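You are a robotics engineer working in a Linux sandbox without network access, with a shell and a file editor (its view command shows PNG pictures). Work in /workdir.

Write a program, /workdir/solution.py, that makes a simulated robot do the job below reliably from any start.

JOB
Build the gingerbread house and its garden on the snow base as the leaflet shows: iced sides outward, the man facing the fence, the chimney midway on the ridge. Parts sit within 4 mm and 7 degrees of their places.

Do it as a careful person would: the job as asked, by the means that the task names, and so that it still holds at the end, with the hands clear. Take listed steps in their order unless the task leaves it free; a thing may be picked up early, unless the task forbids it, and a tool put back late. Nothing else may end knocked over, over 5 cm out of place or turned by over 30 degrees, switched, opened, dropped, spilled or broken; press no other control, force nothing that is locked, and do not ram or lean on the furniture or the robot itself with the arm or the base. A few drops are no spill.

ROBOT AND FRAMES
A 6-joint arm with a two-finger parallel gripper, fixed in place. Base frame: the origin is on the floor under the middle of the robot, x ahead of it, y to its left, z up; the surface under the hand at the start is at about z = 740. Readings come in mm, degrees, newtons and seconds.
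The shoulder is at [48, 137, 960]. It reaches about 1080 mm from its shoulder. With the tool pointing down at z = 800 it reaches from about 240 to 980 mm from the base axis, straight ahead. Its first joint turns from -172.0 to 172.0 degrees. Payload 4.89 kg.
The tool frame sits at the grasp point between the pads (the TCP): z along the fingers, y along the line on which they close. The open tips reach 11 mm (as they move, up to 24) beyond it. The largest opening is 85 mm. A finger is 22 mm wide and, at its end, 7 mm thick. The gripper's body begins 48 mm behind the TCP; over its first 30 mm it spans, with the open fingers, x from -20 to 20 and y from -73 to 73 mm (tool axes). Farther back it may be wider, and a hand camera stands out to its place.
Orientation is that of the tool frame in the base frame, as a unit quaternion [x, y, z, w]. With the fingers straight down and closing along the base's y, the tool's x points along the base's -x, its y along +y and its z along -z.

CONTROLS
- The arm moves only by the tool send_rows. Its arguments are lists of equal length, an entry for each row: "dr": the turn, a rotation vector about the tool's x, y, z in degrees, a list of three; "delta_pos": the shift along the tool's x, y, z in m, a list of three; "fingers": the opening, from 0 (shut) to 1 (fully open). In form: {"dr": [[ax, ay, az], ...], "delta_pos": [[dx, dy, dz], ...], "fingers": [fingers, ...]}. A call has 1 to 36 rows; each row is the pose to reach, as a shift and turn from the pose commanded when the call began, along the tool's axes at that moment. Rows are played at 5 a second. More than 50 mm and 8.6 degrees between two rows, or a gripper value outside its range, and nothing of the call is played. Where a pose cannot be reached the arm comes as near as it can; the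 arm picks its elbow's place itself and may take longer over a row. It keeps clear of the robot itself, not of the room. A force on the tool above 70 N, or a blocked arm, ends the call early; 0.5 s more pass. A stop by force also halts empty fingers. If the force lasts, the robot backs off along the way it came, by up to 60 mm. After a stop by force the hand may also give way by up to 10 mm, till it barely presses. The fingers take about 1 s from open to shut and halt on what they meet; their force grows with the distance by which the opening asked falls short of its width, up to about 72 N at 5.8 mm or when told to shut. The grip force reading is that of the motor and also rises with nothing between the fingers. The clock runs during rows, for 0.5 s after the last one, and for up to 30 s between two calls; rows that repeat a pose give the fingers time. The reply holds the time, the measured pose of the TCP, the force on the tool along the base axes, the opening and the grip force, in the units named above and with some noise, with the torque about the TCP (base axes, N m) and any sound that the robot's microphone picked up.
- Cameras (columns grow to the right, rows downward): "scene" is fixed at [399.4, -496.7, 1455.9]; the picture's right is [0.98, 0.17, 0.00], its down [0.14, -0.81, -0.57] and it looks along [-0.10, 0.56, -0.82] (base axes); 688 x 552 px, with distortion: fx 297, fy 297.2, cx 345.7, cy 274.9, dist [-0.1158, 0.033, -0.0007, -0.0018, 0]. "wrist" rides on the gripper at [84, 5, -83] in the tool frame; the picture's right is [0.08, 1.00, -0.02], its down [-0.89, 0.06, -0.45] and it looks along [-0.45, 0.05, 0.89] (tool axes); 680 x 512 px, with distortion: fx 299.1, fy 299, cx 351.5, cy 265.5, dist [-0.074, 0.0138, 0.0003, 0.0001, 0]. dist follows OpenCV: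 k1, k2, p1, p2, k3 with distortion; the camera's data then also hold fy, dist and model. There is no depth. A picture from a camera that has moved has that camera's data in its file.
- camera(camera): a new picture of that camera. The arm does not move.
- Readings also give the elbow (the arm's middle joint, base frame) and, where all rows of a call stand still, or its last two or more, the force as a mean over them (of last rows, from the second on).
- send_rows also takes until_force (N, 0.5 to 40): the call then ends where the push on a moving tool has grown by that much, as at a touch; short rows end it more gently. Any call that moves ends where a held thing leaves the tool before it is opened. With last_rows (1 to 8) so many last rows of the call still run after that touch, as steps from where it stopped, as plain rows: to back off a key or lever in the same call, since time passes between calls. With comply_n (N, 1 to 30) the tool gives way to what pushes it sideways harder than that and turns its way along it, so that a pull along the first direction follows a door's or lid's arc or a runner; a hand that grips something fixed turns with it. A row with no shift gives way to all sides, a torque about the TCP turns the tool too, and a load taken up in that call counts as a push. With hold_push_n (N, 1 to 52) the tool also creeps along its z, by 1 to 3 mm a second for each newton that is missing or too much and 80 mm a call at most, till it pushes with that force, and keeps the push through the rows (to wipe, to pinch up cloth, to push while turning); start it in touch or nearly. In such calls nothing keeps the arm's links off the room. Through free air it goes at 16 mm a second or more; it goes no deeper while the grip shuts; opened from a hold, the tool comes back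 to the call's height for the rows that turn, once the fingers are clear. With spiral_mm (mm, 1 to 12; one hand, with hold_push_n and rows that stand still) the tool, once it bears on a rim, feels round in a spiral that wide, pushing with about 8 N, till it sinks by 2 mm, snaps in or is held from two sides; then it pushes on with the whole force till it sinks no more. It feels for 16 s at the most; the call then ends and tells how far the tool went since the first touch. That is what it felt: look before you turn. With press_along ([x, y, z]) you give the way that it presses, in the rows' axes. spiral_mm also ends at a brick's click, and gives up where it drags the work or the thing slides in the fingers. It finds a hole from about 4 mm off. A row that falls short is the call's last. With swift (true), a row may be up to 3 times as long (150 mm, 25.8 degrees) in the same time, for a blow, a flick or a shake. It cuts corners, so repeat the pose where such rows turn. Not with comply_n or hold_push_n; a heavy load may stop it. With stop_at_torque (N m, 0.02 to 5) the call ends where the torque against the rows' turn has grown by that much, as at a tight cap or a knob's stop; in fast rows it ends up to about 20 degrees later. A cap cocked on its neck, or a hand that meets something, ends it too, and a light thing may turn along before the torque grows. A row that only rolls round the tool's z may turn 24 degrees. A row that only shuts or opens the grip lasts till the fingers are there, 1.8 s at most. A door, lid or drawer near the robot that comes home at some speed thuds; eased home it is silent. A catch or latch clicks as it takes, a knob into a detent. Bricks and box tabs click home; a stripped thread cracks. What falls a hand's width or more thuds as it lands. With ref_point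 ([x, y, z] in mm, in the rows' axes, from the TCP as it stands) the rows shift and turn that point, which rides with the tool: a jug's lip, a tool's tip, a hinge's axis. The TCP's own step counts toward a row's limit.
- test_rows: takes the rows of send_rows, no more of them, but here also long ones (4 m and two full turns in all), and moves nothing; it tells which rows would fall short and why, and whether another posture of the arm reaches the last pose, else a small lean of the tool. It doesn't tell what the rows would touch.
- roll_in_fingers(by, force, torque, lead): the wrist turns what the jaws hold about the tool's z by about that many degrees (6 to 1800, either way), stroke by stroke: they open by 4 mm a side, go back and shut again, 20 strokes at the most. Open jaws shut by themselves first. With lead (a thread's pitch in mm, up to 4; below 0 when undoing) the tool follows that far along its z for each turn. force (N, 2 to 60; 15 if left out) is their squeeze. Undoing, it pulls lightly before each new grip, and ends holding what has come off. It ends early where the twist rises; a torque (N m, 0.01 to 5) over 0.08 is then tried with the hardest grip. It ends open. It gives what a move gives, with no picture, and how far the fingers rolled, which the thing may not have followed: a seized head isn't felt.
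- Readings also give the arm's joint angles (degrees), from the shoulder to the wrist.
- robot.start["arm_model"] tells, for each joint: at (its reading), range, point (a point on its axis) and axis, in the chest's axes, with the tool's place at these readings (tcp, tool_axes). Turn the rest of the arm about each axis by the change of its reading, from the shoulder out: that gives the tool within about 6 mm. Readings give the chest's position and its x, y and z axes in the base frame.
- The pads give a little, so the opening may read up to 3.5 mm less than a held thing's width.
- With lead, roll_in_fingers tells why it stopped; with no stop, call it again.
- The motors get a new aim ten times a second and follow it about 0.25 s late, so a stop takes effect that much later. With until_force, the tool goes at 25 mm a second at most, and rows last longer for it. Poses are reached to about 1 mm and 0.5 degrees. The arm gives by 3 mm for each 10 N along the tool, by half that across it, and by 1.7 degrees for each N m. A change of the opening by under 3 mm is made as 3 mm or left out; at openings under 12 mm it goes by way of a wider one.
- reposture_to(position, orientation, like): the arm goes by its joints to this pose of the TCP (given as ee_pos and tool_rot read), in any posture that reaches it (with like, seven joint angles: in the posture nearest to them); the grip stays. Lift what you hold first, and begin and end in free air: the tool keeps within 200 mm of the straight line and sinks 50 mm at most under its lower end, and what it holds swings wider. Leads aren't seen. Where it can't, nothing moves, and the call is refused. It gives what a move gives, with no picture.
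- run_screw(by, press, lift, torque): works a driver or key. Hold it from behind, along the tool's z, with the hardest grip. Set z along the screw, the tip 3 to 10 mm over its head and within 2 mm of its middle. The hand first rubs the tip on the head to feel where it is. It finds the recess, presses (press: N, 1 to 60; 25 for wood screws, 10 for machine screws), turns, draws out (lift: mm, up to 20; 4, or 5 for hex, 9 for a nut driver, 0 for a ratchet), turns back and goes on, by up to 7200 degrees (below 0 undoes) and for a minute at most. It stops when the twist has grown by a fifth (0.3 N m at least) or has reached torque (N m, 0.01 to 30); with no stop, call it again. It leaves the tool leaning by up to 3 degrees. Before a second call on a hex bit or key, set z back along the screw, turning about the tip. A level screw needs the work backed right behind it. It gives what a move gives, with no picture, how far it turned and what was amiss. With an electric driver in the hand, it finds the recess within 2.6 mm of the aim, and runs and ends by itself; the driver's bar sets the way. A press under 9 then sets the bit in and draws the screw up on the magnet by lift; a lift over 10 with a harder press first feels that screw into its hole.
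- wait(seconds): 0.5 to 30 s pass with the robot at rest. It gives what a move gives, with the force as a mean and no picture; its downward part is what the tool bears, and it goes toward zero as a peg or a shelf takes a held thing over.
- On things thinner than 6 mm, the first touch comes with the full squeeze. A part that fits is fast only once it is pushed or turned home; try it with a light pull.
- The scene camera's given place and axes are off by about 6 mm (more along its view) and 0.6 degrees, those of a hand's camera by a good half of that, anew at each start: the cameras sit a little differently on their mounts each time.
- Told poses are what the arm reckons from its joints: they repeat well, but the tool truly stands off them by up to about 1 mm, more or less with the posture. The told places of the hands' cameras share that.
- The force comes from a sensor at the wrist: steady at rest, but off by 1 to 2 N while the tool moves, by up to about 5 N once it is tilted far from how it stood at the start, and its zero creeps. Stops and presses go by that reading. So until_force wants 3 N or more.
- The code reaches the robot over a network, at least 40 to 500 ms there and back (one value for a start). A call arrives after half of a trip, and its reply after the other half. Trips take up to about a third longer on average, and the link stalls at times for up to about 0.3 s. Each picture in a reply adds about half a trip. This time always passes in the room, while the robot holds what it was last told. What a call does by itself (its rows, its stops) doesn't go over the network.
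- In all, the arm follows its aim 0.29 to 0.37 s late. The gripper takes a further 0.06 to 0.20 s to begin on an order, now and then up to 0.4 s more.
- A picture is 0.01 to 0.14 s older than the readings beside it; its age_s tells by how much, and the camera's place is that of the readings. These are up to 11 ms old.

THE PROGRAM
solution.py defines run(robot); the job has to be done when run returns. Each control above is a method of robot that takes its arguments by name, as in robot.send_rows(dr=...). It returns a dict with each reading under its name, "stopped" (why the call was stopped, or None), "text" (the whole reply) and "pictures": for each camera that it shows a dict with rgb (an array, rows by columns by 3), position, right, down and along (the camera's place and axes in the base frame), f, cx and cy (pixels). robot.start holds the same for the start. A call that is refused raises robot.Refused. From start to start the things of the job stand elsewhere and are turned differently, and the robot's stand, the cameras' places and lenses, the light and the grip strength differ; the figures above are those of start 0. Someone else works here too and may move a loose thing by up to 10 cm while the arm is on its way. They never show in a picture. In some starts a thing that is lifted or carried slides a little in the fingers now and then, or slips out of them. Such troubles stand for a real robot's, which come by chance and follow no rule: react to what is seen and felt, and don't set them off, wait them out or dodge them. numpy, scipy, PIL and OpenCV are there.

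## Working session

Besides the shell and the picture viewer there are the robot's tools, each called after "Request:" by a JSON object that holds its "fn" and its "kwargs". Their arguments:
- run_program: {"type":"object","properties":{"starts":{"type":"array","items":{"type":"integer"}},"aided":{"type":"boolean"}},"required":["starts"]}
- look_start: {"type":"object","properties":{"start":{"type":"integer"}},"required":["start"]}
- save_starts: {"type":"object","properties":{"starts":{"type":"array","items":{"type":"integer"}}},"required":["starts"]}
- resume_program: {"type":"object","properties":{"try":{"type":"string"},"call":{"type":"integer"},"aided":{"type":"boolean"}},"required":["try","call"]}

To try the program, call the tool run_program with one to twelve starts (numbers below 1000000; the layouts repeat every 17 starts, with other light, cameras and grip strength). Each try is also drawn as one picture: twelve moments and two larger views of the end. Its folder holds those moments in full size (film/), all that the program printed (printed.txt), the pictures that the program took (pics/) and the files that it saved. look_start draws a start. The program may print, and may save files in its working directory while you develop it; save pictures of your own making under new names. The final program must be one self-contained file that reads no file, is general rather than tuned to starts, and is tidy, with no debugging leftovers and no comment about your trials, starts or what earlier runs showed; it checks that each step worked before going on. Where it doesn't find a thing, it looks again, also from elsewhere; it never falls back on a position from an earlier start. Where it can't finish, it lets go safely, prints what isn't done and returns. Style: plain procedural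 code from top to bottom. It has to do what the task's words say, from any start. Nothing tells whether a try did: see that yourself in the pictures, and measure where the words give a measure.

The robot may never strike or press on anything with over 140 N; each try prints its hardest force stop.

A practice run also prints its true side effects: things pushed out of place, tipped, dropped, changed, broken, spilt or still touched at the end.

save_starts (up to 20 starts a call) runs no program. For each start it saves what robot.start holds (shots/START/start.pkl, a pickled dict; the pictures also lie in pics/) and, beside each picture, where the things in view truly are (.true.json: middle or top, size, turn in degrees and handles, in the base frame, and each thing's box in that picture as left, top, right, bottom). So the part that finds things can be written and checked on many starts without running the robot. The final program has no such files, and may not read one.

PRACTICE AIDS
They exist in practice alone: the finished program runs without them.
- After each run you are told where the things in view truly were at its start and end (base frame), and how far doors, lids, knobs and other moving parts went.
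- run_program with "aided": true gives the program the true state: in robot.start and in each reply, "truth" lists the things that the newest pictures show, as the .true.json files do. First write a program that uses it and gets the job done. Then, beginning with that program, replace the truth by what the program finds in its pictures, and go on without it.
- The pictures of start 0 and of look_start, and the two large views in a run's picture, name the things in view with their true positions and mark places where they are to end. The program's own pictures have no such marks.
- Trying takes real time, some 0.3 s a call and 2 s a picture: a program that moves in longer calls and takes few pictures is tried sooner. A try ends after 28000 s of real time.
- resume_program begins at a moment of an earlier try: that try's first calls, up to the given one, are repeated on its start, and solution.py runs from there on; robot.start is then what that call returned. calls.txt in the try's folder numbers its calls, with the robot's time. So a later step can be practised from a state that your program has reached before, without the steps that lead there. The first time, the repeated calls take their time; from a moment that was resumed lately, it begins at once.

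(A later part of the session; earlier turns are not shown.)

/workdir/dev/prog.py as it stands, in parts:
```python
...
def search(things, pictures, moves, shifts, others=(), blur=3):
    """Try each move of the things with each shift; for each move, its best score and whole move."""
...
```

Request:
{"fn": "run_program", "kwargs": {"starts": [213,214], "aided": true}}

```text
start 213: the program ran to its end; ended at 1095 s after 546 calls; force stops 0; side effects: none; picture: runs/015_start213/film.png
truly, at the start (base frame, mm): snow base middle [691.0, 259.0, 741.0], turned -78.0 degrees; window gable middle [831.0, 503.0, 792.0], turned 56.0 degrees; door gable middle [801.0, 523.0, 792.0], turned 56.0 degrees; side wall middle [772.0, 543.0, 769.0], turned 56.0 degrees; roof panel middle [604.0, 485.0, 743.0], turned -110.0 degrees; lower tree half middle [812.0, 16.0, 770.0], turned 92.0 degrees; upper tree half middle [814.0, -69.0, 769.0], turned -88.0 degrees; biscuit fence middle [740.0, 14.0, 757.0], turned 92.0 degrees; cake pop middle [881.0, -160.0, 740.0], turned 90.0 degrees; side wall middle [742.0, 563.0, 769.0], turned -124.0 degrees; roof panel middle [594.0, -129.0, 743.0], turned 103.0 degrees; lower tree half middle [776.0, 15.0, 770.0], turned 92.0 degrees; upper tree half middle [779.0, -70.0, 769.0], turned -88.0 degrees; biscuit fence middle [704.0, 12.0, 757.0], turned 92.0 degrees; cake pop middle [826.0, -189.0, 740.0], turned -152.0 degrees; gingerbread man middle [743.0, -71.0, 771.0], turned 92.0 degrees
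truly, at the end (base frame, mm): snow base middle [690.0, 261.0, 741.0], turned -77.0 degrees; window gable middle [784.0, 282.0, 794.0], turned 103.0 degrees; door gable middle [684.0, 260.0, 794.0], turned -77.0 degrees; side wall middle [744.0, 223.0, 771.0], turned 12.0 degrees; roof panel middle [743.0, 234.0, 831.0], turned 13.0 degrees; lower tree half middle [712.0, 370.0, 772.0], turned -78.0 degrees; upper tree half middle [756.0, 171.0, 788.0], turned -167.0 degrees; biscuit fence middle [608.0, 187.0, 759.0], turned 103.0 degrees; cake pop middle [622.0, 342.0, 769.0], turned 156.0 degrees; roof panel middle [726.0, 308.0, 831.0], turned -167.0 degrees; lower tree half middle [756.0, 172.0, 772.0], turned 103.0 degrees; upper tree half middle [712.0, 370.0, 788.0], turned 12.0 degrees; biscuit fence middle [584.0, 294.0, 759.0], turned -77.0 degrees; cake pop middle [636.0, 293.0, 769.0], turned 85.0 degrees; gingerbread man middle [660.0, 169.0, 773.0], turned -77.0 degrees; biscuit chimney middle [734.0, 271.0, 868.0], turned -77.0 degrees
Trying again, as the pop slipped out.
Trying again, as the fence did not go into its place.
real 1108 cpu 121 troubles 2

start 214: the program ran to its end; ended at 1646 s after 799 calls; force stops 1, the hardest at 70 N; side effects: mill base was pushed out of place; mill pillar0 was pushed out of place; picture: runs/015_start214/film.png
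truly, at the start (base frame, mm): snow base middle [522.0, 331.0, 744.0], turned -108.0 degrees; window gable middle [847.0, 530.0, 795.0], turned 82.0 degrees; door gable middle [811.0, 535.0, 795.0], turned 82.0 degrees; side wall middle [775.0, 540.0, 773.0], turned 82.0 degrees; roof panel middle [473.0, 601.0, 746.0], turned 64.0 degrees; lower tree half middle [824.0, 70.0, 774.0], turned 75.0 degrees; upper tree half middle [801.0, -12.0, 773.0], turned -105.0 degrees; biscuit fence middle [754.0, 90.0, 760.0], turned 75.0 degrees; cake pop middle [646.0, -127.0, 743.0], turned 53.0 degrees; side wall middle [739.0, 545.0, 773.0], turned 82.0 degrees; roof panel middle [594.0, 16.0, 746.0], turned -103.0 degrees; lower tree half middle [789.0, 80.0, 774.0], turned 75.0 degrees; upper tree half middle [766.0, -2.0, 773.0], turned -105.0 degrees; biscuit fence middle [720.0, 99.0, 760.0], turned 75.0 degrees; cake pop middle [422.0, 43.0, 743.0], turned 147.0 degrees; gingerbread man middle [732.0, 7.0, 774.0], turned 75.0 degrees
truly, at the end (base frame, mm): snow base middle [525.0, 337.0, 744.0], turned -108.0 degrees; window gable middle [618.0, 307.0, 797.0], turned -108.0 degrees; door gable middle [520.0, 339.0, 797.0], turned -108.0 degrees; side wall middle [554.0, 278.0, 774.0], turned -18.0 degrees; roof panel middle [558.0, 287.0, 835.0], turned -18.0 degrees; lower tree half middle [601.0, 420.0, 775.0], turned -108.0 degrees; upper tree half middle [602.0, 420.0, 792.0], turned -18.0 degrees; biscuit fence middle [417.0, 315.0, 762.0], turned 72.0 degrees; cake pop middle [494.0, 396.0, 773.0], turned 61.0 degrees; roof panel middle [581.0, 360.0, 835.0], turned 162.0 degrees; lower tree half middle [581.0, 598.0, 770.0], turned -131.0 degrees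; upper tree half middle [538.0, 226.0, 786.0], turned -18.0 degrees; biscuit fence middle [548.0, 17.0, 756.0], turned -178.0 degrees; cake pop middle [508.0, 443.0, 773.0], turned -3.0 degrees; gingerbread man middle [453.0, 273.0, 776.0], turned -108.0 degrees; biscuit chimney middle [568.0, 324.0, 871.0], turned 72.0 degrees
Trying again, as the lower tree did not go into its place.
Trying again, as the lower tree is not where it was.
Trying again, as the lower tree is lost.
Trying again, as the fence did not go into its place.
Trying again, as the fence did not go into its place.
Trying again, as the fence did not go into its place.
Trying again, as the fence is not where it was.
Trying again, as the fence is lost.
Trying again, as the arm was stopped on its way.
Trying again, as the arm was stopped on its way.
real 1847 cpu 232 troubles 11
```

```bash
cd /workdir && cut -c1-170 runs/015_start213/log.txt
```

```text
c56 p29 t99 find wall rack (0.56 0 0) [786.2 534.6 732.6]
c56 p29 t99 find figure rack (0.47 0 0) [759.4 -27.6 732.0]
c56 p29 t99 find roof (0.58 0 0) [603.3 485.7 733.4]
c56 p29 t99 find roof (0.57 0.08 0) [593.9 -128.4 733.3]
c56 p29 t99 find chimney (0.61 0 0) [645.0 670.9 733.7]
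c56 p29 t99 find pop (0.59 0 0) [850.2 -159.5 735.9]
c56 p29 t99 find pop (0.50 0 0) [841.1 -215.1 735.8]
c56 p29 t99 find red gumdrop (0.78 0.33 0.29) [747.3 -238.0 733.0]
c56 p29 t99 find yellow gumdrop (0.76 0.20 0.18) [529.8 247.0 733.1]
c56 p29 t99 find purple gumdrop (0.90 0.28 0.26) [500.9 106.1 732.8]
c56 p29 t99 found 0.94 [690.4 259.9 733.2 0.0 0.0 -77.5] [1.1 2.5 1.5 0.1 -0.1 0.1] 22
c60 p31 t138 evidence wall rack [3.0 -0.9 -2.8 -2.3 4.0] [0.2 -0.2 -0.5 -0.2 0.1 0.1]
c64 p33 t151 evidence wall rack [3.0 0.6 2.8 2.3 4.0] [-0.0 -0.0 -0.0 0.0 -0.0 -0.0]
c70 p35 t172 evidence wall rack [3.0 0.6 2.8 2.3 4.0] [-0.1 0.2 -0.0 0.0 -0.0 -0.1]
c74 p37 t186 evidence figure rack [-3.0] [-0.1 -0.1 0.1 -0.3 -0.3 0.0]
c74 p37 t186 == window gable 3.55 [6.8 0.0 79.9] [12.6 8.4 -32.7] [-1.6 14.9 -96.1]
c79 p39 t200 check wall rack 0.50 [0.3 -0.1 0.1 0.1 -0.1 -0.0]
c79 p39 t200 check window gable 0.52 [-0.2 -0.1 0.3 -0.1 0.0 -0.3]
c79 p39 t200 before T[-0.9 -1.1 0.1]/-0
c82 p39 t207 gripped 6.61 5.10 [-0.6 -1.4 0.7] [0.1 0.1 0.4 -0.1 -0.1 0.4]
c85 p40 t210 lifted 5.10 T[-0.0 -0.6 -0.3]/-0
c88 p41 t215 in hand 0.48 [-0.4 0.2 0.3 -0.1 -0.3 -0.0] 5.10 T[-0.6 0.5 -0.1]/-0
c88 p41 t215 check base 0.71 [0.2 -0.3 -0.0 0.0 0.0 0.0]
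c90 p41 t219 left -0.95 [-0.3 -0.4 1.2] [-0.3 -0.5 -1.0 -0.1 0.1 -0.1]
c90 p41 t219 left -0.95 [-0.3 -0.4 1.2] [-0.3 -0.5 -1.0 -0.1 0.1 -0.1]
c95 p43 t225 check window gable 0.39 [0.4 0.2 -1.4 -0.3 0.0 -1.5]
c95 p43 t225 placed window gable True 1.51 T[-0.6 0.2 -0.5]/-0
c95 p43 t225 == side wall 2.80 [0.0 0.0 35.2] [-0.0 -0.0 -25.3] [0.0 0.0 2.6]
c100 p45 t234 check wall rack 0.47 [0.0 0.5 0.0 0.3 -0.0 -0.4]
c100 p45 t234 check side wall 0.38 [0.2 -0.1 0.0 -0.0 -0.0 0.0]
c100 p45 t234 before T[0.9 1.2 0.3]/-0
c103 p45 t241 gripped 6.61 6.10 [0.0 -0.2 1.5] [0.5 0.3 0.5 -0.2 0.0 0.1]
c106 p46 t244 lifted 6.10 T[1.0 -0.0 0.2]/-0
c109 p47 t250 in hand 0.74 [-1.3 0.8 2.8 0.1 0.9 0.2] 6.10 T[0.9 0.4 0.9]/-0
c109 p47 t250 check base 0.53 [-0.7 0.3 0.3 0.0 0.0 0.0]
c111 p47 t253 left 9.78 [0.3 -0.1 1.8] [-0.3 -0.7 9.8 -0.2 0.0 0.0]
c112 p47 t257 REPLY stopped in row 5: it sank and bears again, or is held from two sides;  {'the tool went since the first touch': [0.1, -1.0, -11.4]} [-0.2 0.0 1.6]
c112 p47 t257 SPIRAL
c112 p47 t257 left -1.62 [-0.3 -0.2 6.8] [0.3 0.7 -1.6 0.2 -0.2 0.1]
c117 p49 t263 check side wall 0.41 [0.2 1.1 -0.5 1.0 0.0 0.1]
c117 p49 t263 placed side wall True 0.74 T[0.4 1.6 -1.1]/-0
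c117 p49 t263 == side wall 7.91 [-30.1 0.0 59.2] [13.2 7.2 -29.3] [14.9 1.6 -5.8]
c122 p51 t272 check wall rack 0.49 [0.0 -0.5 0.7 -0.0 0.1 0.0]
c122 p51 t272 check side wall 0.50 [0.0 0.0 0.2 0.0 0.0 -0.2]
c122 p51 t272 before T[-1.2 -1.0 -0.7]/-0
c125 p51 t278 gripped 6.61 6.10 [-0.7 -0.7 1.0] [0.2 -0.2 0.3 0.2 -0.1 -0.0]
c128 p52 t281 lifted 6.10 T[-0.7 -0.3 0.1]/-0
c131 p53 t288 in hand 0.76 [-0.9 0.5 1.4 -0.1 0.3 -0.0] 6.10 T[-0.4 -0.3 -0.6]/-0
c131 p53 t288 check base 0.63 [0.7 -1.1 -0.2 0.0 0.0 0.0]
c133 p53 t292 left -0.60 [-0.4 -0.4 1.0] [0.2 0.7 -0.6 0.3 0.0 -0.1]
c133 p53 t292 left -0.60 [-0.4 -0.4 1.0] [0.2 0.7 -0.6 0.3 0.0 -0.1]
c138 p55 t297 check side wall 0.61 [1.0 0.2 -1.1 -0.3 0.1 -0.2]
c138 p55 t297 placed side wall True 1.56 T[-0.3 -0.7 -0.9]/-0
c138 p55 t297 == door gable 3.34 [6.8 0.0 73.0] [13.2 7.4 -30.2] [-1.0 -15.0 94.0]
c143 p57 t306 check wall rack 0.39 [-0.0 -0.1 -0.0 -0.2 0.2 -0.1]
c143 p57 t306 check door gable 0.44 [0.4 -0.1 -0.4 0.0 0.0 -0.1]
c143 p57 t306 before T[-1.0 -1.1 0.1]/-0
c146 p57 t313 gripped 6.61 4.80 [-0.6 -0.9 1.2] [-0.3 -0.0 0.1 0.0 0.3 0.3]
c149 p58 t316 lifted 4.80 T[-0.3 -0.6 -0.2]/-0
c152 p59 t324 in hand 0.32 [-0.1 0.1 0.0 0.2 0.1 -0.0] 4.80 T[0.7 0.5 0.2]/1
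c152 p59 t324 check base 0.51 [-0.7 0.5 -0.0 0.0 0.0 0.2]
c154 p59 t328 left -0.83 [0.1 -0.4 2.9] [0.3 0.0 -0.8 0.0 -0.2 -0.2]
c154 p59 t328 left -0.83 [0.1 -0.4 2.9] [0.3 0.0 -0.8 0.0 -0.2 -0.2]
c159 p61 t334 check door gable 0.37 [-0.2 1.5 -1.3 0.2 0.1 -0.2]
c159 p61 t334 placed door gable True 1.88 T[0.7 -0.5 -0.6]/-0
c159 p61 t334 == roof 2.84 [0.0 -4.7 10.7] [0.1 0.1 -40.7] [-12.1 -38.4 -71.0]
c164 p63 t345 check roof 0.57 [-0.1 -0.8 -0.9 0.0 -0.0 0.0]
c164 p63 t345 before T[-0.5 0.9 0.5]/-0
c167 p63 t350 gripped 20.77 20.00 [-0.4 0.1 0.8] [0.1 -0.2 -0.4 -0.1 -0.2 0.0]
c170 p64 t353 lifted 20.00 T[-0.5 0.8 0.8]/-0
c173 p65 t361 in hand 0.42 [-0.2 -0.0 -0.9 0.0 0.4 -0.1] 20.00 T[-0.3 1.0 0.7]/0
c173 p65 t361 check base 0.52 [-0.6 -0.7 -0.2 0.0 0.0 0.1]
c175 p65 t366 left -2.86 [0.4 1.2 2.5] [0.1 0.4 -2.9 -0.0 -0.0 -0.1]
c175 p65 t366 left -2.86 [0.4 1.2 2.5] [0.1 0.4 -2.9 -0.0 -0.0 -0.1]
c180 p67 t372 check roof 0.60 [0.2 -0.1 -1.9 -0.2 -0.0 -0.2]
c180 p67 t372 placed roof True 1.88 T[0.1 0.1 -1.4]/-0
c180 p67 t372 == roof 2.84 [0.0 -4.7 10.7] [-0.1 0.2 -128.6] [-14.8 37.6 66.6]
c185 p69 t380 check roof 0.53 [0.6 0.3 -0.6 0.2 0.1 -0.0]
c185 p69 t380 before T[-0.1 0.5 0.1]/-0
c188 p69 t386 gripped 20.77 20.00 [0.2 -0.5 1.5] [-0.1 0.8 -0.6 -0.1 -0.3 -0.0]
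c191 p70 t389 lifted 20.00 T[1.5 0.5 -0.4]/-0
c195 p71 t401 in hand 0.50 [0.2 -0.3 1.2 0.4 -1.1 -0.1] 20.00 T[0.9 -0.6 0.7]/0
c195 p71 t401 check base 0.46 [0.9 0.4 0.3 0.0 0.0 -0.3]
c197 p71 t406 left -2.02 [-1.5 -1.5 0.1] [0.1 0.4 -2.0 -0.0 0.0 0.1]
c197 p71 t406 left -2.02 [-1.5 -1.5 0.1] [0.1 0.4 -2.0 -0.0 0.0 0.1]
c202 p73 t411 check roof 0.61 [1.0 -0.5 -1.3 -0.2 -0.1 0.2]
c202 p73 t411 placed roof True 1.66 T[1.1 -1.3 -0.6]/-0
c202 p73 t411 == chimney 1.93 [0.0 0.0 16.2] [0.1 -0.0 5.3] [0.0 0.0 -91.3]
c207 p75 t422 check chimney 0.42 [-0.3 0.2 -0.6 -0.0 0.0 -0.3]
c207 p75 t422 before T?
c210 p75 t428 gripped 24.35 25.60 [-0.0 -0.7 1.4] [0.3 0.2 0.0 -0.1 -0.0 -0.2]
c213 p76 t431 lifted 25.60 T?
c216 p77 t437 in hand 0.55 [-0.8 -0.1 1.0 0.1 -0.4 -0.1] 25.60 T?
c216 p77 t437 check base 0.47 [-0.7 0.1 0.1 0.0 0.0 0.1]
c218 p77 t441 left -0.31 [-0.1 -0.8 2.1] [0.2 -0.0 -0.3 -0.3 -0.1 -0.1]
c218 p77 t441 left -0.31 [-0.1 -0.8 2.1] [0.2 -0.0 -0.3 -0.3 -0.1 -0.1]
c223 p79 t447 check chimney 0.38 [0.3 -0.8 0.6 1.1 0.2 0.0]
c223 p79 t447 placed chimney True 1.41 T?
c223 p79 t447 == lower tree 1.74 [0.0 0.0 36.2] [-0.2 -0.4 -100.7] [0.0 0.0 96.7]
c228 p81 t456 check figure rack 0.41 [-0.1 -0.3 0.3 0.2 0.1 -0.1]
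c228 p81 t456 check lower tree 0.48 [0.4 -0.1 0.0 0.0 -0.0 -0.1]
c228 p81 t456 before T[0.5 0.5 0.1]/-0
c231 p81 t462 gripped 5.66 5.10 [-0.1 -0.1 1.1] [-0.3 0.2 -0.2 -0.2 0.1 0.2]
c234 p82 t465 lifted 5.10 T[1.1 0.1 1.0]/-0
c238 p83 t476 in hand 0.64 [-0.9 0.7 3.0 -0.2 1.4 0.2] 5.10 T[-0.4 -0.8 0.6]/-0
c238 p83 t476 check base 0.32 [-0.5 0.7 0.1 0.0 0.0 0.1]
c240 p83 t479 left 8.96 [0.1 -0.1 2.0] [-0.2 0.4 9.0 0.0 -0.1 0.1]
c241 p83 t483 REPLY stopped in row 5: it sank and bears again, or is held from two sides;  {'the tool went since the first touch': [0.5, 0.5, -9.8]} [-0.7 -0.7 2.2]
c241 p83 t483 SPIRAL
c241 p83 t483 left -1.24 [-1.4 -2.0 7.0] [-0.1 0.0 -1.2 0.1 -0.0 0.1]
c246 p85 t489 check lower tree 0.38 [-1.0 0.6 -0.9 0.0 1.0 -0.2]
c246 p85 t489 placed lower tree True 1.12 T[0.5 0.0 -1.0]/-0
c246 p85 t489 == lower tree 1.63 [0.0 0.0 31.0] [-0.0 -0.3 -101.1] [0.0 0.0 -99.6]
c251 p87 t501 check figure rack 0.40 [-0.3 0.3 -0.0 0.2 0.2 -0.0]
c251 p87 t501 check lower tree 0.47 [0.6 -0.1 -0.1 0.0 -0.0 -0.0]
c251 p87 t501 before T[0.3 0.3 -0.0]/-0
c254 p87 t507 gripped 5.66 5.10 [-0.2 -0.5 1.5] [-0.4 -0.1 -0.1 -0.1 -0.0 -0.1]
c257 p88 t510 lifted 5.10 T[0.3 0.2 -0.3]/-0
c260 p89 t515 in hand 0.68 [-1.1 0.2 2.5 0.1 0.8 0.1] 5.10 T[0.5 0.4 0.8]/-0
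c260 p89 t515 check base 0.32 [0.3 -0.3 0.2 0.0 0.0 -0.0]
c262 p89 t519 left -0.97 [0.1 -0.4 2.3] [-0.2 -0.0 -1.0 -0.1 -0.0 -0.1]
c262 p89 t519 left -0.97 [0.1 -0.4 2.3] [-0.2 -0.0 -1.0 -0.1 -0.0 -0.1]
c267 p91 t525 check lower tree 0.42 [-0.0 -0.1 -0.8 0.5 -0.8 -0.2]
c267 p91 t525 placed lower tree True 1.05 T[0.1 -0.4 -1.2]/-0
c267 p91 t525 == upper tree 4.60 [0.0 0.0 50.7] [0.2 -0.1 72.1] [0.0 0.0 6.7]
c272 p93 t542 check figure rack 0.44 [0.8 0.4 -0.2 -0.3 -0.3 0.0]
c272 p93 t542 check upper tree 0.43 [-0.7 0.1 -0.2 0.0 -0.0 0.0]
c272 p93 t542 before T[1.0 -1.1 -0.1]/-0
c275 p93 t548 gripped 5.66 5.10 [-0.2 -0.6 1.1] [-0.1 0.3 0.1 -0.2 -0.3 -0.2]
c278 p94 t550 lifted 5.10 T[1.2 -0.1 -0.4]/1
c281 p95 t558 in hand 0.64 [-0.6 0.5 2.5 -0.3 -0.5 0.2] 5.10 T[0.3 -0.2 -0.2]/1
c281 p95 t558 check base 0.42 [-2.0 -0.5 -0.5 0.0 0.0 -0.1]
c283 p95 t566 left 1.94 [-0.4 -0.8 2.8] [0.5 -0.8 1.9 -0.2 -0.1 -0.1]
c283 p95 t566 left 1.94 [-0.4 -0.8 2.8] [0.5 -0.8 1.9 -0.2 -0.1 -0.1]
c288 p97 t571 check upper tree 0.54 [1.0 -1.6 -0.4 -0.4 0.6 -0.6]
c288 p97 t571 placed upper tree True 1.93 T[0.5 -2.2 -0.3]/-0
c288 p97 t571 == upper tree 4.60 [0.0 0.0 50.7] [-0.1 -0.4 -106.9] [0.0 0.0 -9.4]
c293 p99 t584 check figure rack 0.48 [-0.1 -0.6 0.1 0.2 -0.2 -0.0]
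c293 p99 t584 check upper tree 0.50 [-0.0 -0.1 -0.1 0.0 -0.0 -0.4]
c293 p99 t584 before T[0.7 0.1 -0.5]/-1
c296 p99 t590 gripped 5.66 5.10 [0.0 0.2 0.7] [-0.2 -0.0 0.1 0.2 0.0 -0.1]
c299 p100 t593 lifted 5.10 T[0.6 0.3 0.6]/0
c302 p101 t599 in hand 0.57 [-0.5 0.2 0.2 -0.1 -0.0 0.1] 5.10 T[0.1 0.7 -0.1]/1
c302 p101 t599 check base 0.41 [1.5 0.6 0.2 0.0 0.0 -0.1]
c304 p101 t606 left 1.58 [0.1 -0.1 5.1] [-0.6 0.0 1.6 -0.0 -0.2 -0.0]
c304 p101 t606 left 1.58 [0.1 -0.1 5.1] [-0.6 0.0 1.6 -0.0 -0.2 -0.0]
c309 p103 t612 check upper tree 0.52 [0.5 0.7 -0.2 -0.3 0.5 -0.2]
c309 p103 t612 placed upper tree True 1.17 T[-0.2 -0.5 -0.4]/-0
c309 p103 t612 == purple gumdrop 3.65 [0.0 0.0 12.1] [0.0 -0.0 146.0] [0.0 0.0 -136.5]
c314 p105 t631 check purple gumdrop 0.63 [0.0 -0.4 0.1 0.0 0.0 -0.3]
c314 p105 t631 before T?
c317 p105 t637 gripped 15.09 14.40 [-0.6 -0.1 0.5] [0.0 -0.3 0.0 -0.0 0.1 0.1]
c320 p106 t639 lifted 14.40 T?
c324 p107 t652 in hand 0.80 [-0.3 0.2 -0.6 -0.1 0.8 0.0] 14.40 T?
c324 p107 t652 check base 0.29 [0.4 -0.5 0.4 0.0 0.0 0.0]
c326 p107 t657 left -1.04 [0.3 -0.6 1.1] [0.0 0.2 -1.0 -0.2 0.0 -0.1]
c326 p107 t657 left -1.04 [0.3 -0.6 1.1] [0.0 0.2 -1.0 -0.2 0.0 -0.1]
c331 p109 t663 check purple gumdrop 0.56 [0.3 0.2 0.1 -0.0 -0.2 0.0]
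c331 p109 t663 placed purple gumdrop True 0.34 T?
c331 p109 t663 == yellow gumdrop 4.00 [0.0 0.0 12.1] [-0.0 0.0 142.0] [0.0 0.0 13.6]
c337 p111 t688 check yellow gumdrop 0.60 [0.2 -0.5 -0.0 0.0 -0.0 0.0]
c337 p111 t688 before T?
c340 p111 t693 gripped 15.09 14.40 [-0.2 -0.6 1.0] [0.2 -0.3 -0.1 0.1 0.1 0.0]
c343 p112 t696 lifted 14.40 T?
c346 p113 t704 in hand 0.86 [0.1 0.2 -0.2 -0.1 0.9 -0.0] 14.40 T?
c346 p113 t704 check base 0.36 [-0.5 0.4 -0.1 0.0 0.0 -0.2]
c348 p113 t708 left -1.17 [-0.2 -0.2 1.6] [-0.6 0.1 -1.2 0.3 0.1 0.4]
c348 p113 t708 left -1.17 [-0.2 -0.2 1.6] [-0.6 0.1 -1.2 0.3 0.1 0.4]
c353 p115 t714 check yellow gumdrop 0.82 [0.2 0.6 -0.9 0.5 0.2 -0.0]
c353 p115 t714 placed yellow gumdrop True 1.00 T?
c353 p115 t714 == red gumdrop 5.87 [3.5 0.0 12.1] [-11.4 9.8 -139.7] [15.0 0.3 -1.2]
c358 p117 t738 check red gumdrop 0.61 [0.2 -0.2 0.0 0.0 -0.0 0.1]
c358 p117 t738 before T?
c361 p117 t743 gripped 15.09 14.40 [-0.4 -1.1 0.9] [-0.2 -0.1 -0.3 -0.1 0.0 -0.1]
c364 p118 t746 lifted 14.40 T?
c367 p119 t754 in hand 0.73 [0.1 0.1 0.1 -0.0 0.3 0.0] 14.40 T?
c367 p119 t754 check base 0.38 [-0.3 0.4 -0.2 0.0 0.0 0.3]
c369 p119 t758 left 1.64 [-0.4 -0.5 1.2] [0.1 0.3 1.6 0.1 -0.1 -0.1]
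c369 p119 t758 left 1.64 [-0.4 -0.5 1.2] [0.1 0.3 1.6 0.1 -0.1 -0.1]
c374 p121 t764 check red gumdrop 0.69 [-0.9 -0.2 0.1 -0.0 -0.1 -0.0]
c374 p121 t764 placed red gumdrop True 0.94 T?
c374 p121 t764 == pop 7.90 [3.5 0.0 51.5] [16.1 -14.5 -139.1] [57.1 -22.9 14.1]
c379 p123 t775 check pop 0.58 [-1.7 -0.3 -0.6 -0.7 1.0 0.0]
c379 p123 t775 before T[0.8 -0.6 -0.1]/1
c382 p123 t781 REPLY stopped in row 3: the held thing left the tool; the commanded pose is  {} [-0.1 0.1 1.6]
c382 p123 t781 gripped 20.65 19.20 [-0.1 0.1 1.6] [-0.2 0.3 -0.8 -0.2 0.0 0.1]
c385 p124 t783 lifted 18.90 T[-0.6 1.4 -0.9]/2
c388 p125 t793 in hand 0.73 [-1.4 0.4 2.9 -0.2 0.5 0.1] 18.90 T[-0.7 -0.2 -0.9]/2
c388 p125 t793 check base 0.41 [0.3 -0.2 -0.1 0.0 0.0 0.0]
c390 p125 t797 left -5.86 [-1.8 -0.5 3.1] [-0.1 -0.0 -5.8 0.0 -0.2 -0.1]
c390 p125 t797 left -5.86 [-1.8 -0.5 3.1] [-0.1 -0.0 -5.8 0.0 -0.2 -0.1]
c395 p127 t803 check pop 0.71 [-0.6 -0.8 -0.2 0.5 -0.0 -0.0]
c395 p127 t803 placed pop True 1.19 T[0.9 -0.5 -1.0]/-0
c395 p127 t803 == PARK pop 6.33 [-6.2 -2.2 -19.1] [3.1 5.7 119.0]
c400 p129 t816 check pop 0.62 [-0.4 0.1 0.7 0.0 -0.8 0.1]
c400 p129 t816 before T[0.4 0.5 -0.8]/-1
c403 p129 t822 REPLY stopped in row 3: the held thing left the tool; the commanded pose is  {} [0.2 -0.8 1.0]
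c403 p129 t822 gripped 20.65 20.30 [-0.0 -0.8 1.0] [0.1 0.1 0.2 0.2 -0.0 0.1]
c406 p130 t824 lifted 19.20 T[0.5 -0.5 -1.1]/-0
c408 p131 t832 TROUBLE the pop slipped out
c410 p131 t838 REPLY  {'heard': 'thud, thud'} [0.5 0.0 0.4]
c417 p135 t848 find pop (0.60 0 0) [524.8 -40.9 735.1]
c417 p135 t848 FOUND pop [524.8 -40.9 735.1 -76.2 -53.4 -88.5] T[0.4 0.1 -1.0]/1
c417 p135 t848 == pop 7.79 [-3.4 0.0 48.1] [-29.1 -44.5 -51.6] [-10.3 -28.3 111.0]
c423 p137 t864 check pop 0.64 [-0.6 0.9 -0.6 1.3 0.2 -0.6]
c423 p137 t864 before T[0.9 -0.1 -0.4]/1
c426 p137 t870 REPLY stopped in row 3: the held thing left the tool; the commanded pose is  {} [1.4 1.4 1.5]
c426 p137 t870 gripped 20.65 19.50 [1.2 1.4 1.4] [0.2 0.2 -0.1 0.0 0.2 0.1]
c429 p138 t872 lifted 19.20 T[-0.4 -0.3 -1.2]/1
c432 p139 t882 in hand 0.67 [-2.7 0.3 3.7 -0.1 2.4 -0.0] 19.20 T[-0.2 0.4 -0.4]/1
c432 p139 t882 check base 0.30 [0.5 -0.1 -1.2 0.0 0.0 0.0]
c434 p139 t886 left -5.57 [0.5 0.5 3.6] [-0.6 0.6 -5.5 0.2 -0.2 -0.0]
c434 p139 t886 left -5.57 [0.5 0.5 3.6] [-0.6 0.6 -5.5 0.2 -0.2 -0.0]
c439 p141 t891 check pop 0.52 [-1.1 0.1 0.3 -0.3 1.4 0.0]
c439 p141 t891 placed pop True 0.51 T[0.5 0.4 0.2]/-0
c439 p141 t891 == man 1.60 [0.0 0.0 37.2] [0.2 -0.5 -108.7] [0.0 0.0 80.7]
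c445 p143 t906 check figure rack 0.46 [-0.3 0.5 0.6 0.1 0.2 -0.0]
c445 p143 t906 check man 0.44 [0.0 0.0 0.1 -0.0 -0.0 -0.2]
c445 p143 t906 before T[-0.7 -0.3 -1.1]/-0
c448 p143 t912 gripped 6.61 6.10 [0.1 -0.5 1.0] [0.5 0.0 -0.1 -0.1 -0.1 -0.1]
c451 p144 t915 lifted 6.10 T[-1.0 0.6 -0.4]/-0
c454 p145 t924 in hand 0.54 [-0.6 0.1 2.0 -0.1 1.0 0.0] 6.10 T[-0.3 0.0 -1.3]/-0
c454 p145 t924 check base 0.35 [-1.0 0.0 0.3 0.0 0.0 -0.0]
c456 p145 t928 left 1.16 [0.4 -0.2 1.9] [0.7 0.3 1.2 -0.0 0.0 0.1]
c456 p145 t928 left 1.16 [0.4 -0.2 1.9] [0.7 0.3 1.2 -0.0 0.0 0.1]
c461 p147 t934 check man 0.58 [-0.2 -0.4 1.5 -0.8 0.2 -0.0]
c461 p147 t934 placed man True 1.55 T[1.2 -0.2 0.1]/-0
c461 p147 t934 == fence 2.77 [0.0 0.0 22.2] [0.2 -0.3 77.6] [0.0 0.0 93.9]
c466 p149 t942 check figure rack 0.31 [2.0 0.4 0.2 -0.0 0.1 0.0]
c466 p149 t942 check fence 0.45 [-1.1 0.1 -0.3 -0.0 -0.0 0.2]
c466 p149 t942 before T[0.6 -0.9 -0.1]/-0
c469 p149 t948 gripped 6.61 6.40 [-0.3 -0.3 0.8] [0.5 -0.2 0.0 0.0 -0.2 0.1]
c472 p150 t950 lifted 6.40 T[0.6 -0.1 0.3]/-0
c475 p151 t957 in hand 0.85 [-0.1 0.2 1.0 -0.0 0.1 0.1] 6.40 T[-0.2 -0.5 -0.0]/-0
c475 p151 t957 check base 0.23 [0.9 0.6 -0.2 0.0 0.0 -0.1]
c481 p154 t966 check base 0.48 [-0.1 -0.3 0.1 0.1 -0.1 -0.2]
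c484 p155 t980 in hand 0.82 [-0.1 0.0 0.5 -0.0 0.0 0.0] 6.40 T[-0.3 -0.4 -0.0]/-0
c484 p155 t980 check base 0.23 [1.1 0.7 -0.0 0.0 0.0 0.1]
c490 p158 t989 check base 0.48 [-0.1 0.1 0.1 -0.0 -0.0 0.1]
c490 p158 t989 TROUBLE the fence did not go into its place
c492 p159 t1004 in hand 0.83 [0.1 0.3 0.8 -0.0 -0.3 0.1] 6.40 T[-0.7 -0.7 -0.3]/-0
c496 p159 t1011 == fence 2.92 [0.0 0.0 17.3] [0.2 -0.0 -15.8] [0.1 -0.1 -85.9]
c500 p161 t1016 check fence 0.48 [-0.4 0.6 0.2 -0.1 -0.0 -0.3]
c500 p161 t1016 before T[-0.5 -1.1 -0.5]/-0
c503 p161 t1022 gripped 6.61 6.40 [-0.9 -0.7 0.9] [0.1 -0.0 -0.1 -0.0 0.2 -0.0]
c506 p162 t1024 lifted 6.40 T[0.1 -0.1 -0.5]/-0
c509 p163 t1031 in hand 0.79 [-1.0 0.5 0.8 -0.0 -0.2 0.2] 6.40 T[0.8 -0.3 0.4]/-0
c509 p163 t1031 check base 0.42 [0.1 0.1 -0.1 0.0 0.0 0.2]
c511 p163 t1035 left 0.39 [-0.8 -0.3 2.1] [0.3 0.4 0.4 0.1 0.1 0.2]
c511 p163 t1035 left 0.39 [-0.8 -0.3 2.1] [0.3 0.4 0.4 0.1 0.1 0.2]
c516 p165 t1041 check fence 0.52 [-0.3 0.8 0.4 1.5 0.7 0.2]
c516 p165 t1041 placed fence True 0.51 T[0.4 0.3 0.4]/-0
c516 p165 t1041 == fence 3.03 [0.0 0.0 22.2] [0.1 -0.2 78.1] [0.1 -0.1 82.9]
c521 p167 t1054 check figure rack 0.33 [-2.1 0.2 0.2 -0.2 0.1 0.1]
c521 p167 t1054 check fence 0.44 [0.6 -0.0 -0.3 -0.0 -0.0 0.2]
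c521 p167 t1054 before T[-0.0 -0.9 -0.5]/-0
c524 p167 t1060 gripped 6.61 6.40 [-0.1 -0.6 0.9] [0.4 0.0 -0.2 0.1 -0.0 -0.0]
c527 p168 t1063 lifted 6.40 T[0.0 0.2 -0.7]/-0
c530 p169 t1069 in hand 0.77 [-0.2 0.2 0.8 0.0 0.1 0.1] 6.40 T[0.0 -0.8 -0.5]/-0
c530 p169 t1069 check base 0.43 [0.0 0.5 0.2 0.0 0.0 0.0]
c532 p169 t1073 left 0.13 [-0.1 -0.2 1.0] [0.1 0.2 0.1 -0.1 -0.1 -0.0]
c532 p169 t1073 left 0.13 [-0.1 -0.2 1.0] [0.1 0.2 0.1 -0.1 -0.1 -0.0]
c537 p171 t1079 check fence 0.43 [0.2 -0.2 -0.4 -0.7 -0.1 0.1]
c537 p171 t1079 placed fence True 0.44 T[0.5 -0.2 -0.1]/-0
c546 p175 t1094 end
```

View /workdir/runs/015_start213/film.png

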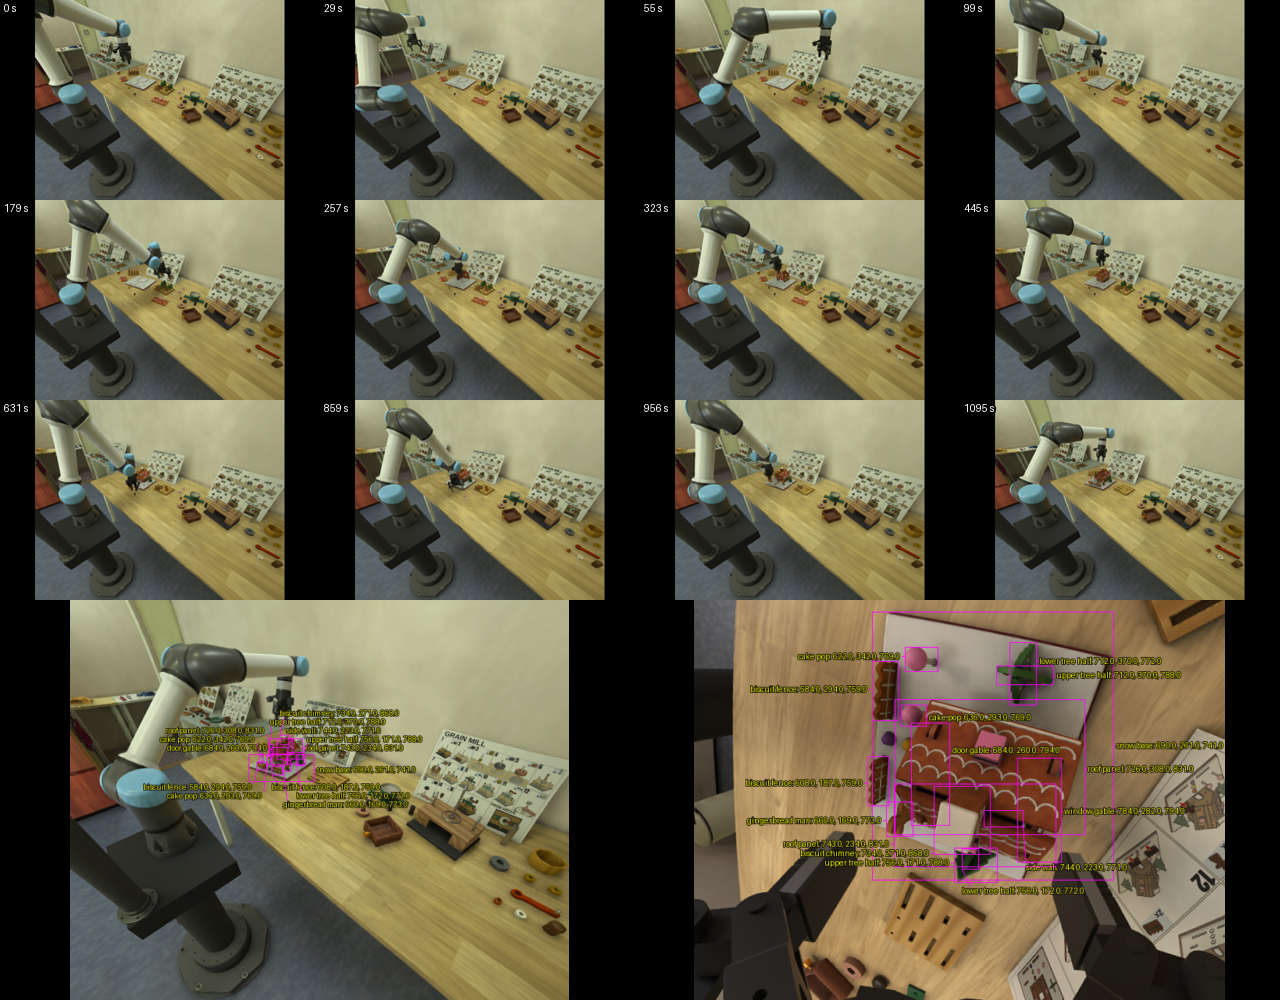

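```bash
cd /workdir && cat > dev/odd.py <<'E'
import sys,re,glob
# prints only the unusual lines of logs
for pat in sys.argv[1:]:
  for d in sorted(glob.glob(f'/workdir/runs/{pat}*')):
    print('#####',d.split('/')[-1]); head=None; last=''
    for l in open(d+'/log.txt'):
        l=l.rstrip(); odd=False
        if l==last: continue
        last=l
        if ' == ' in l:
            head=l; odd='PARK' in l
        m=re.search(r'T\[(\S+) (\S+) (\S+)\]/(\S+)',l)
        if m:
            v=[abs(float(x)) for x in m.groups()]; odd|=max(v[:3])>2.6 or v[3]>2
        if re.search('TROUBLE|FAILED|CRASH|FOUND|closer|Error|SLID',l): odd=True
        if 'REPLY' in l and 'sank and bears' not in l: odd=True
        m=re.search(r'check [a-z ]+ (\d\.\d\d)',l)
        if m and float(m.group(1))<0.28: odd=True
        if 'placed' in l and 'False' in l: odd=True
        if odd:
            if head and head!=l: print(head[:110])
            head=None; print('   ',l[:190])
E
python dev/odd.py 015_start214
```

```text
##### 015_start214
c118 p49 t254 == side wall 7.90 [-30.0 0.0 59.2] [7.8 12.9 -58.4] [11.7 -9.5 38.7]
    c132 p53 t280 in hand 0.74 [-0.9 -0.2 1.0 0.0 -0.1 0.1] 4.80 T[-2.6 0.6 -0.9]/3
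    c140 p55 t298 placed side wall True 3.45 T[3.3 2.5 -0.9]/0
c248 p85 t494 == lower tree 1.62 [0.0 0.0 31.0] [-0.2 -0.3 101.3] [0.0 0.0 -62.1]
    c259 p88 t512 lifted 4.80 T[0.3 0.1 -8.1]/1
    c262 p89 t521 in hand 0.61 [-0.7 -0.2 -0.2 -0.1 -0.3 -0.0] 4.80 T[0.4 -0.4 -15.5]/1
    c262 p89 t521 check base 0.25 [-0.6 -0.4 0.1 0.0 0.0 -0.0]
    c271 p93 t541 in hand 0.62 [0.6 -0.2 0.8 -0.0 -0.0 -0.0] 4.80 T[1.1 -0.2 -15.9]/0
    c271 p93 t541 check base 0.25 [0.5 -0.2 0.1 0.0 0.0 -0.1]
    c274 p93 t561 REPLY  {'the tool went since the first touch': [0.6, -0.2, -0.6]} [-2.7 2.0 8.2]
    c275 p93 t562 TROUBLE the lower tree did not go into its place
    c277 p94 t569 in hand 0.42 [0.1 -0.3 0.2 -0.0 -0.4 -0.1] 4.80 T[1.4 0.0 -14.0]/-0
c281 p94 t575 == lower tree 1.62 [0.0 0.0 31.0] [0.1 0.1 -9.8] [0.1 0.4 -62.3]
    c286 p96 t581 check lower tree 0.17 [-6.5 0.4 0.1 -0.0 0.0 -1.4]
    c286 p96 t581 TROUBLE the lower tree is not where it was
    c295 p100 t595 closer ()
    c312 p108 t629 closer ()
    c328 p116 t658 closer ()
    c328 p116 t658 TROUBLE the lower tree is lost
    c328 p116 t658 closer ()
    c344 p124 t692 closer ()
    c360 p132 t720 closer ()
    c360 p132 t720 closer ()
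    c376 p140 t753 closer ()
    c392 p148 t782 closer ()
    c392 p148 t782 FAILED lower tree
c413 p154 t834 == upper tree 2.22 [0.0 0.0 35.2] [-0.2 -0.4 94.5] [0.1 0.4 28.1]
    c435 p160 t877 check upper tree 0.17 [-0.2 0.8 -0.3 -0.3 -0.8 0.2]
    c435 p160 t877 placed upper tree False 0.00 T[1.4 0.2 -4.2]/-0
    c435 p160 t877 TROUBLE not seen home
c435 p160 t877 == purple gumdrop 5.25 [-3.5 0.0 12.1] [0.0 -0.0 -99.9] [0.2 0.4 77.1]
    c449 p164 t913 check base 0.27 [-0.2 -0.4 0.0 -0.0 -0.0 0.0]
c496 p178 t1018 == pop 7.36 [-3.4 0.0 48.1] [-51.2 6.7 5.4] [9.2 -28.4 71.9]
    c517 p184 t1057 placed pop True 2.59 T[-0.9 -1.8 0.2]/5
c560 p196 t1137 == fence 2.75 [0.0 0.0 22.2] [-0.1 -0.3 102.5] [0.2 0.3 140.3]
    c574 p200 t1162 check base 0.23 [-0.4 -0.3 0.1 0.0 0.0 -0.5]
    c583 p204 t1182 in hand 0.66 [0.3 -0.2 0.2 0.1 0.4 -0.1] 6.00 T[0.1 -0.1 -3.7]/-0
    c583 p204 t1182 check base 0.24 [-0.9 -0.5 -0.0 -0.0 -0.0 0.3]
    c589 p207 t1191 TROUBLE the fence did not go into its place
    c591 p208 t1204 in hand 0.50 [0.9 -0.2 1.1 -0.0 1.6 -0.0] 6.00 T[0.6 0.3 -9.1]/-0
c595 p208 t1210 == fence 2.88 [0.0 0.0 17.3] [-0.1 0.1 -16.0] [-0.1 0.2 141.1]
    c600 p210 t1217 before T[2.2 -0.7 -8.9]/-0
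    c606 p211 t1225 lifted 6.00 T[2.0 0.3 -8.8]/1
    c609 p212 t1232 in hand 0.69 [-0.3 -0.1 1.9 0.0 0.9 -0.0] 6.00 T[1.6 0.7 -8.7]/-0
    c609 p212 t1232 check base 0.22 [-0.6 -0.6 0.0 -0.0 -0.0 0.2]
    c618 p216 t1253 in hand 0.67 [1.2 0.1 -0.4 0.0 0.0 0.1] 6.00 T[1.9 0.5 -8.9]/-0
    c618 p216 t1253 check base 0.23 [-1.0 -0.6 -0.1 -0.0 -0.0 0.1]
    c624 p219 t1262 TROUBLE the fence did not go into its place
    c626 p220 t1276 in hand 0.45 [0.0 0.0 0.5 -0.0 1.1 0.0] 6.00 T[1.7 0.4 -8.8]/-0
c630 p220 t1282 == fence 2.88 [0.0 0.0 17.3] [-0.0 0.1 -16.0] [-0.1 0.3 -38.9]
    c635 p222 t1288 before T[2.6 -1.0 -9.0]/-0
    c641 p223 t1296 lifted 6.00 T[-1.6 -0.1 -9.0]/-0
    c644 p224 t1304 in hand 0.62 [0.2 -0.4 0.4 -0.1 0.8 -0.2] 6.00 T[-2.3 -0.2 -8.4]/-0
    c647 p224 t1324 REPLY  {'the tool went since the first touch': [0.7, 0.2, -0.3]} [-3.0 -0.4 8.4]
    c651 p225 t1328 in hand 0.61 [0.1 -0.4 0.8 -0.1 0.8 -0.2] 6.00 T[-1.3 -0.2 -7.6]/1
    c654 p225 t1349 REPLY  {'the tool went since the first touch': [0.4, 0.1, -0.3]} [-1.2 2.1 8.3]
    c655 p225 t1350 TROUBLE the fence did not go into its place
    c657 p226 t1358 in hand 0.35 [-0.2 -0.1 -0.5 0.0 -0.2 -0.0] 6.00 T[-1.9 -0.5 -13.5]/1
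c661 p226 t1364 == fence 2.88 [0.0 0.0 17.3] [0.5 -0.3 -15.7] [-0.1 0.3 141.5]
    c666 p228 t1371 check fence 0.21 [0.9 -0.2 -0.0 0.0 -0.0 -1.4]
    c666 p228 t1371 TROUBLE the fence is not where it was
    c687 p238 t1410 closer (0.10 0.10 0.14 0.14)
    c722 p255 t1488 closer (0.10 0.10 0.08 0.07 0.06 0.06)
    c758 p272 t1564 closer (0.13 0.13 0.08 0.09 0.06 0.06)
    c758 p272 t1564 TROUBLE the fence is lost
    c758 p272 t1564 FAILED fence
c758 p272 t1564 == fence 2.96 [0.0 0.0 22.2] [-0.3 -0.2 -78.4] [-0.1 0.3 -47.0]
    c759 p272 t1569 REPLY stopped in row 10: the force on the tool passed its limit at 70 N (the {'stops so far': '1, the hardest at 70 N'} [19.4 -14.6 -4.1]
    c759 p272 t1569 TROUBLE the arm was stopped on its way
c759 p272 t1569 == fence 2.96 [0.0 0.0 22.2] [-0.3 -0.2 -78.4] [-0.1 0.3 -47.0]
    c760 p272 t1576 REPLY  {'stops so far': '1, the hardest at 70 N'} [-0.1 0.2 1.0]
    c760 p272 t1576 TROUBLE the arm was stopped on its way
c760 p272 t1576 == fence 2.96 [0.0 0.0 22.2] [-0.3 -0.2 -78.4] [-0.1 0.3 -47.0]
    c761 p272 t1578 REPLY  {'stops so far': '1, the hardest at 70 N'} [0.0 0.0 0.8]
    c762 p272 t1581 REPLY  {'stops so far': '1, the hardest at 70 N'} [-0.2 -0.1 0.7]
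    c764 p273 t1583 REPLY  {'stops so far': '1, the hardest at 70 N'} [-0.2 -0.3 0.7]
    c766 p274 t1584 REPLY  {'stops so far': '1, the hardest at 70 N'} [-0.2 -0.6 0.7]
    c767 p274 t1587 REPLY  {'stops so far': '1, the hardest at 70 N'} [-0.4 -0.4 1.3]
    c768 p274 t1589 REPLY  {'stops so far': '1, the hardest at 70 N'} [-0.2 -0.6 1.3]
    c769 p274 t1590 REPLY  {'stops so far': '1, the hardest at 70 N'} [-0.1 -0.1 0.0]
    c770 p274 t1591 REPLY  {'stops so far': '1, the hardest at 70 N'} [-0.5 -0.4 -0.2]
    c772 p275 t1598 REPLY  {'stops so far': '1, the hardest at 70 N'} [-0.2 -0.3 0.8]
    c773 p275 t1599 REPLY  {'stops so far': '1, the hardest at 70 N'} [-0.4 -0.4 1.0]
    c774 p276 t1599 check base 0.20 [0.6 -1.0 -0.0 -0.0 -0.0 0.1]
    c775 p276 t1603 REPLY  {'stops so far': '1, the hardest at 70 N'} [-1.5 0.1 0.2]
    c777 p277 t1606 REPLY  {'stops so far': '1, the hardest at 70 N'} [1.5 -0.7 1.0]
    c779 p278 t1608 REPLY  {'stops so far': '1, the hardest at 70 N'} [0.7 -0.8 1.3]
    c781 p279 t1621 REPLY  {'stops so far': '1, the hardest at 70 N'} [-0.1 0.1 1.0]
    c782 p279 t1622 REPLY  {'stops so far': '1, the hardest at 70 N'} [-0.2 -0.2 0.4]
    c783 p280 t1622 check base 0.26 [-0.1 0.2 -0.2 0.0 0.0 -0.1]
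    c784 p280 t1623 REPLY  {'stops so far': '1, the hardest at 70 N'} [-0.2 0.2 0.7]
    c785 p280 t1626 REPLY stopped in row 8: the force on the tool changed by as much as was aske {'stops so far': '1, the hardest at 70 N'} [-0.5 0.0 1.9]
    c786 p280 t1627 REPLY  {'stops so far': '1, the hardest at 70 N'} [-0.3 -0.4 1.3]
    c787 p280 t1629 REPLY  {'stops so far': '1, the hardest at 70 N'} [-0.2 -0.4 0.2]
    c789 p281 t1631 REPLY  {'stops so far': '1, the hardest at 70 N'} [-0.4 -1.1 0.3]
    c791 p282 t1635 REPLY  {'stops so far': '1, the hardest at 70 N'} [-1.6 -0.4 1.2]
    c792 p282 t1637 REPLY  {'stops so far': '1, the hardest at 70 N'} [-1.7 -0.6 1.2]
    c794 p283 t1640 REPLY  {'stops so far': '1, the hardest at 70 N'} [0.7 -0.8 1.3]
    c796 p284 t1643 REPLY  {'stops so far': '1, the hardest at 70 N'} [1.1 -1.1 1.1]
    c798 p285 t1646 REPLY  {'stops so far': '1, the hardest at 70 N'} [-1.5 0.3 0.3]
```

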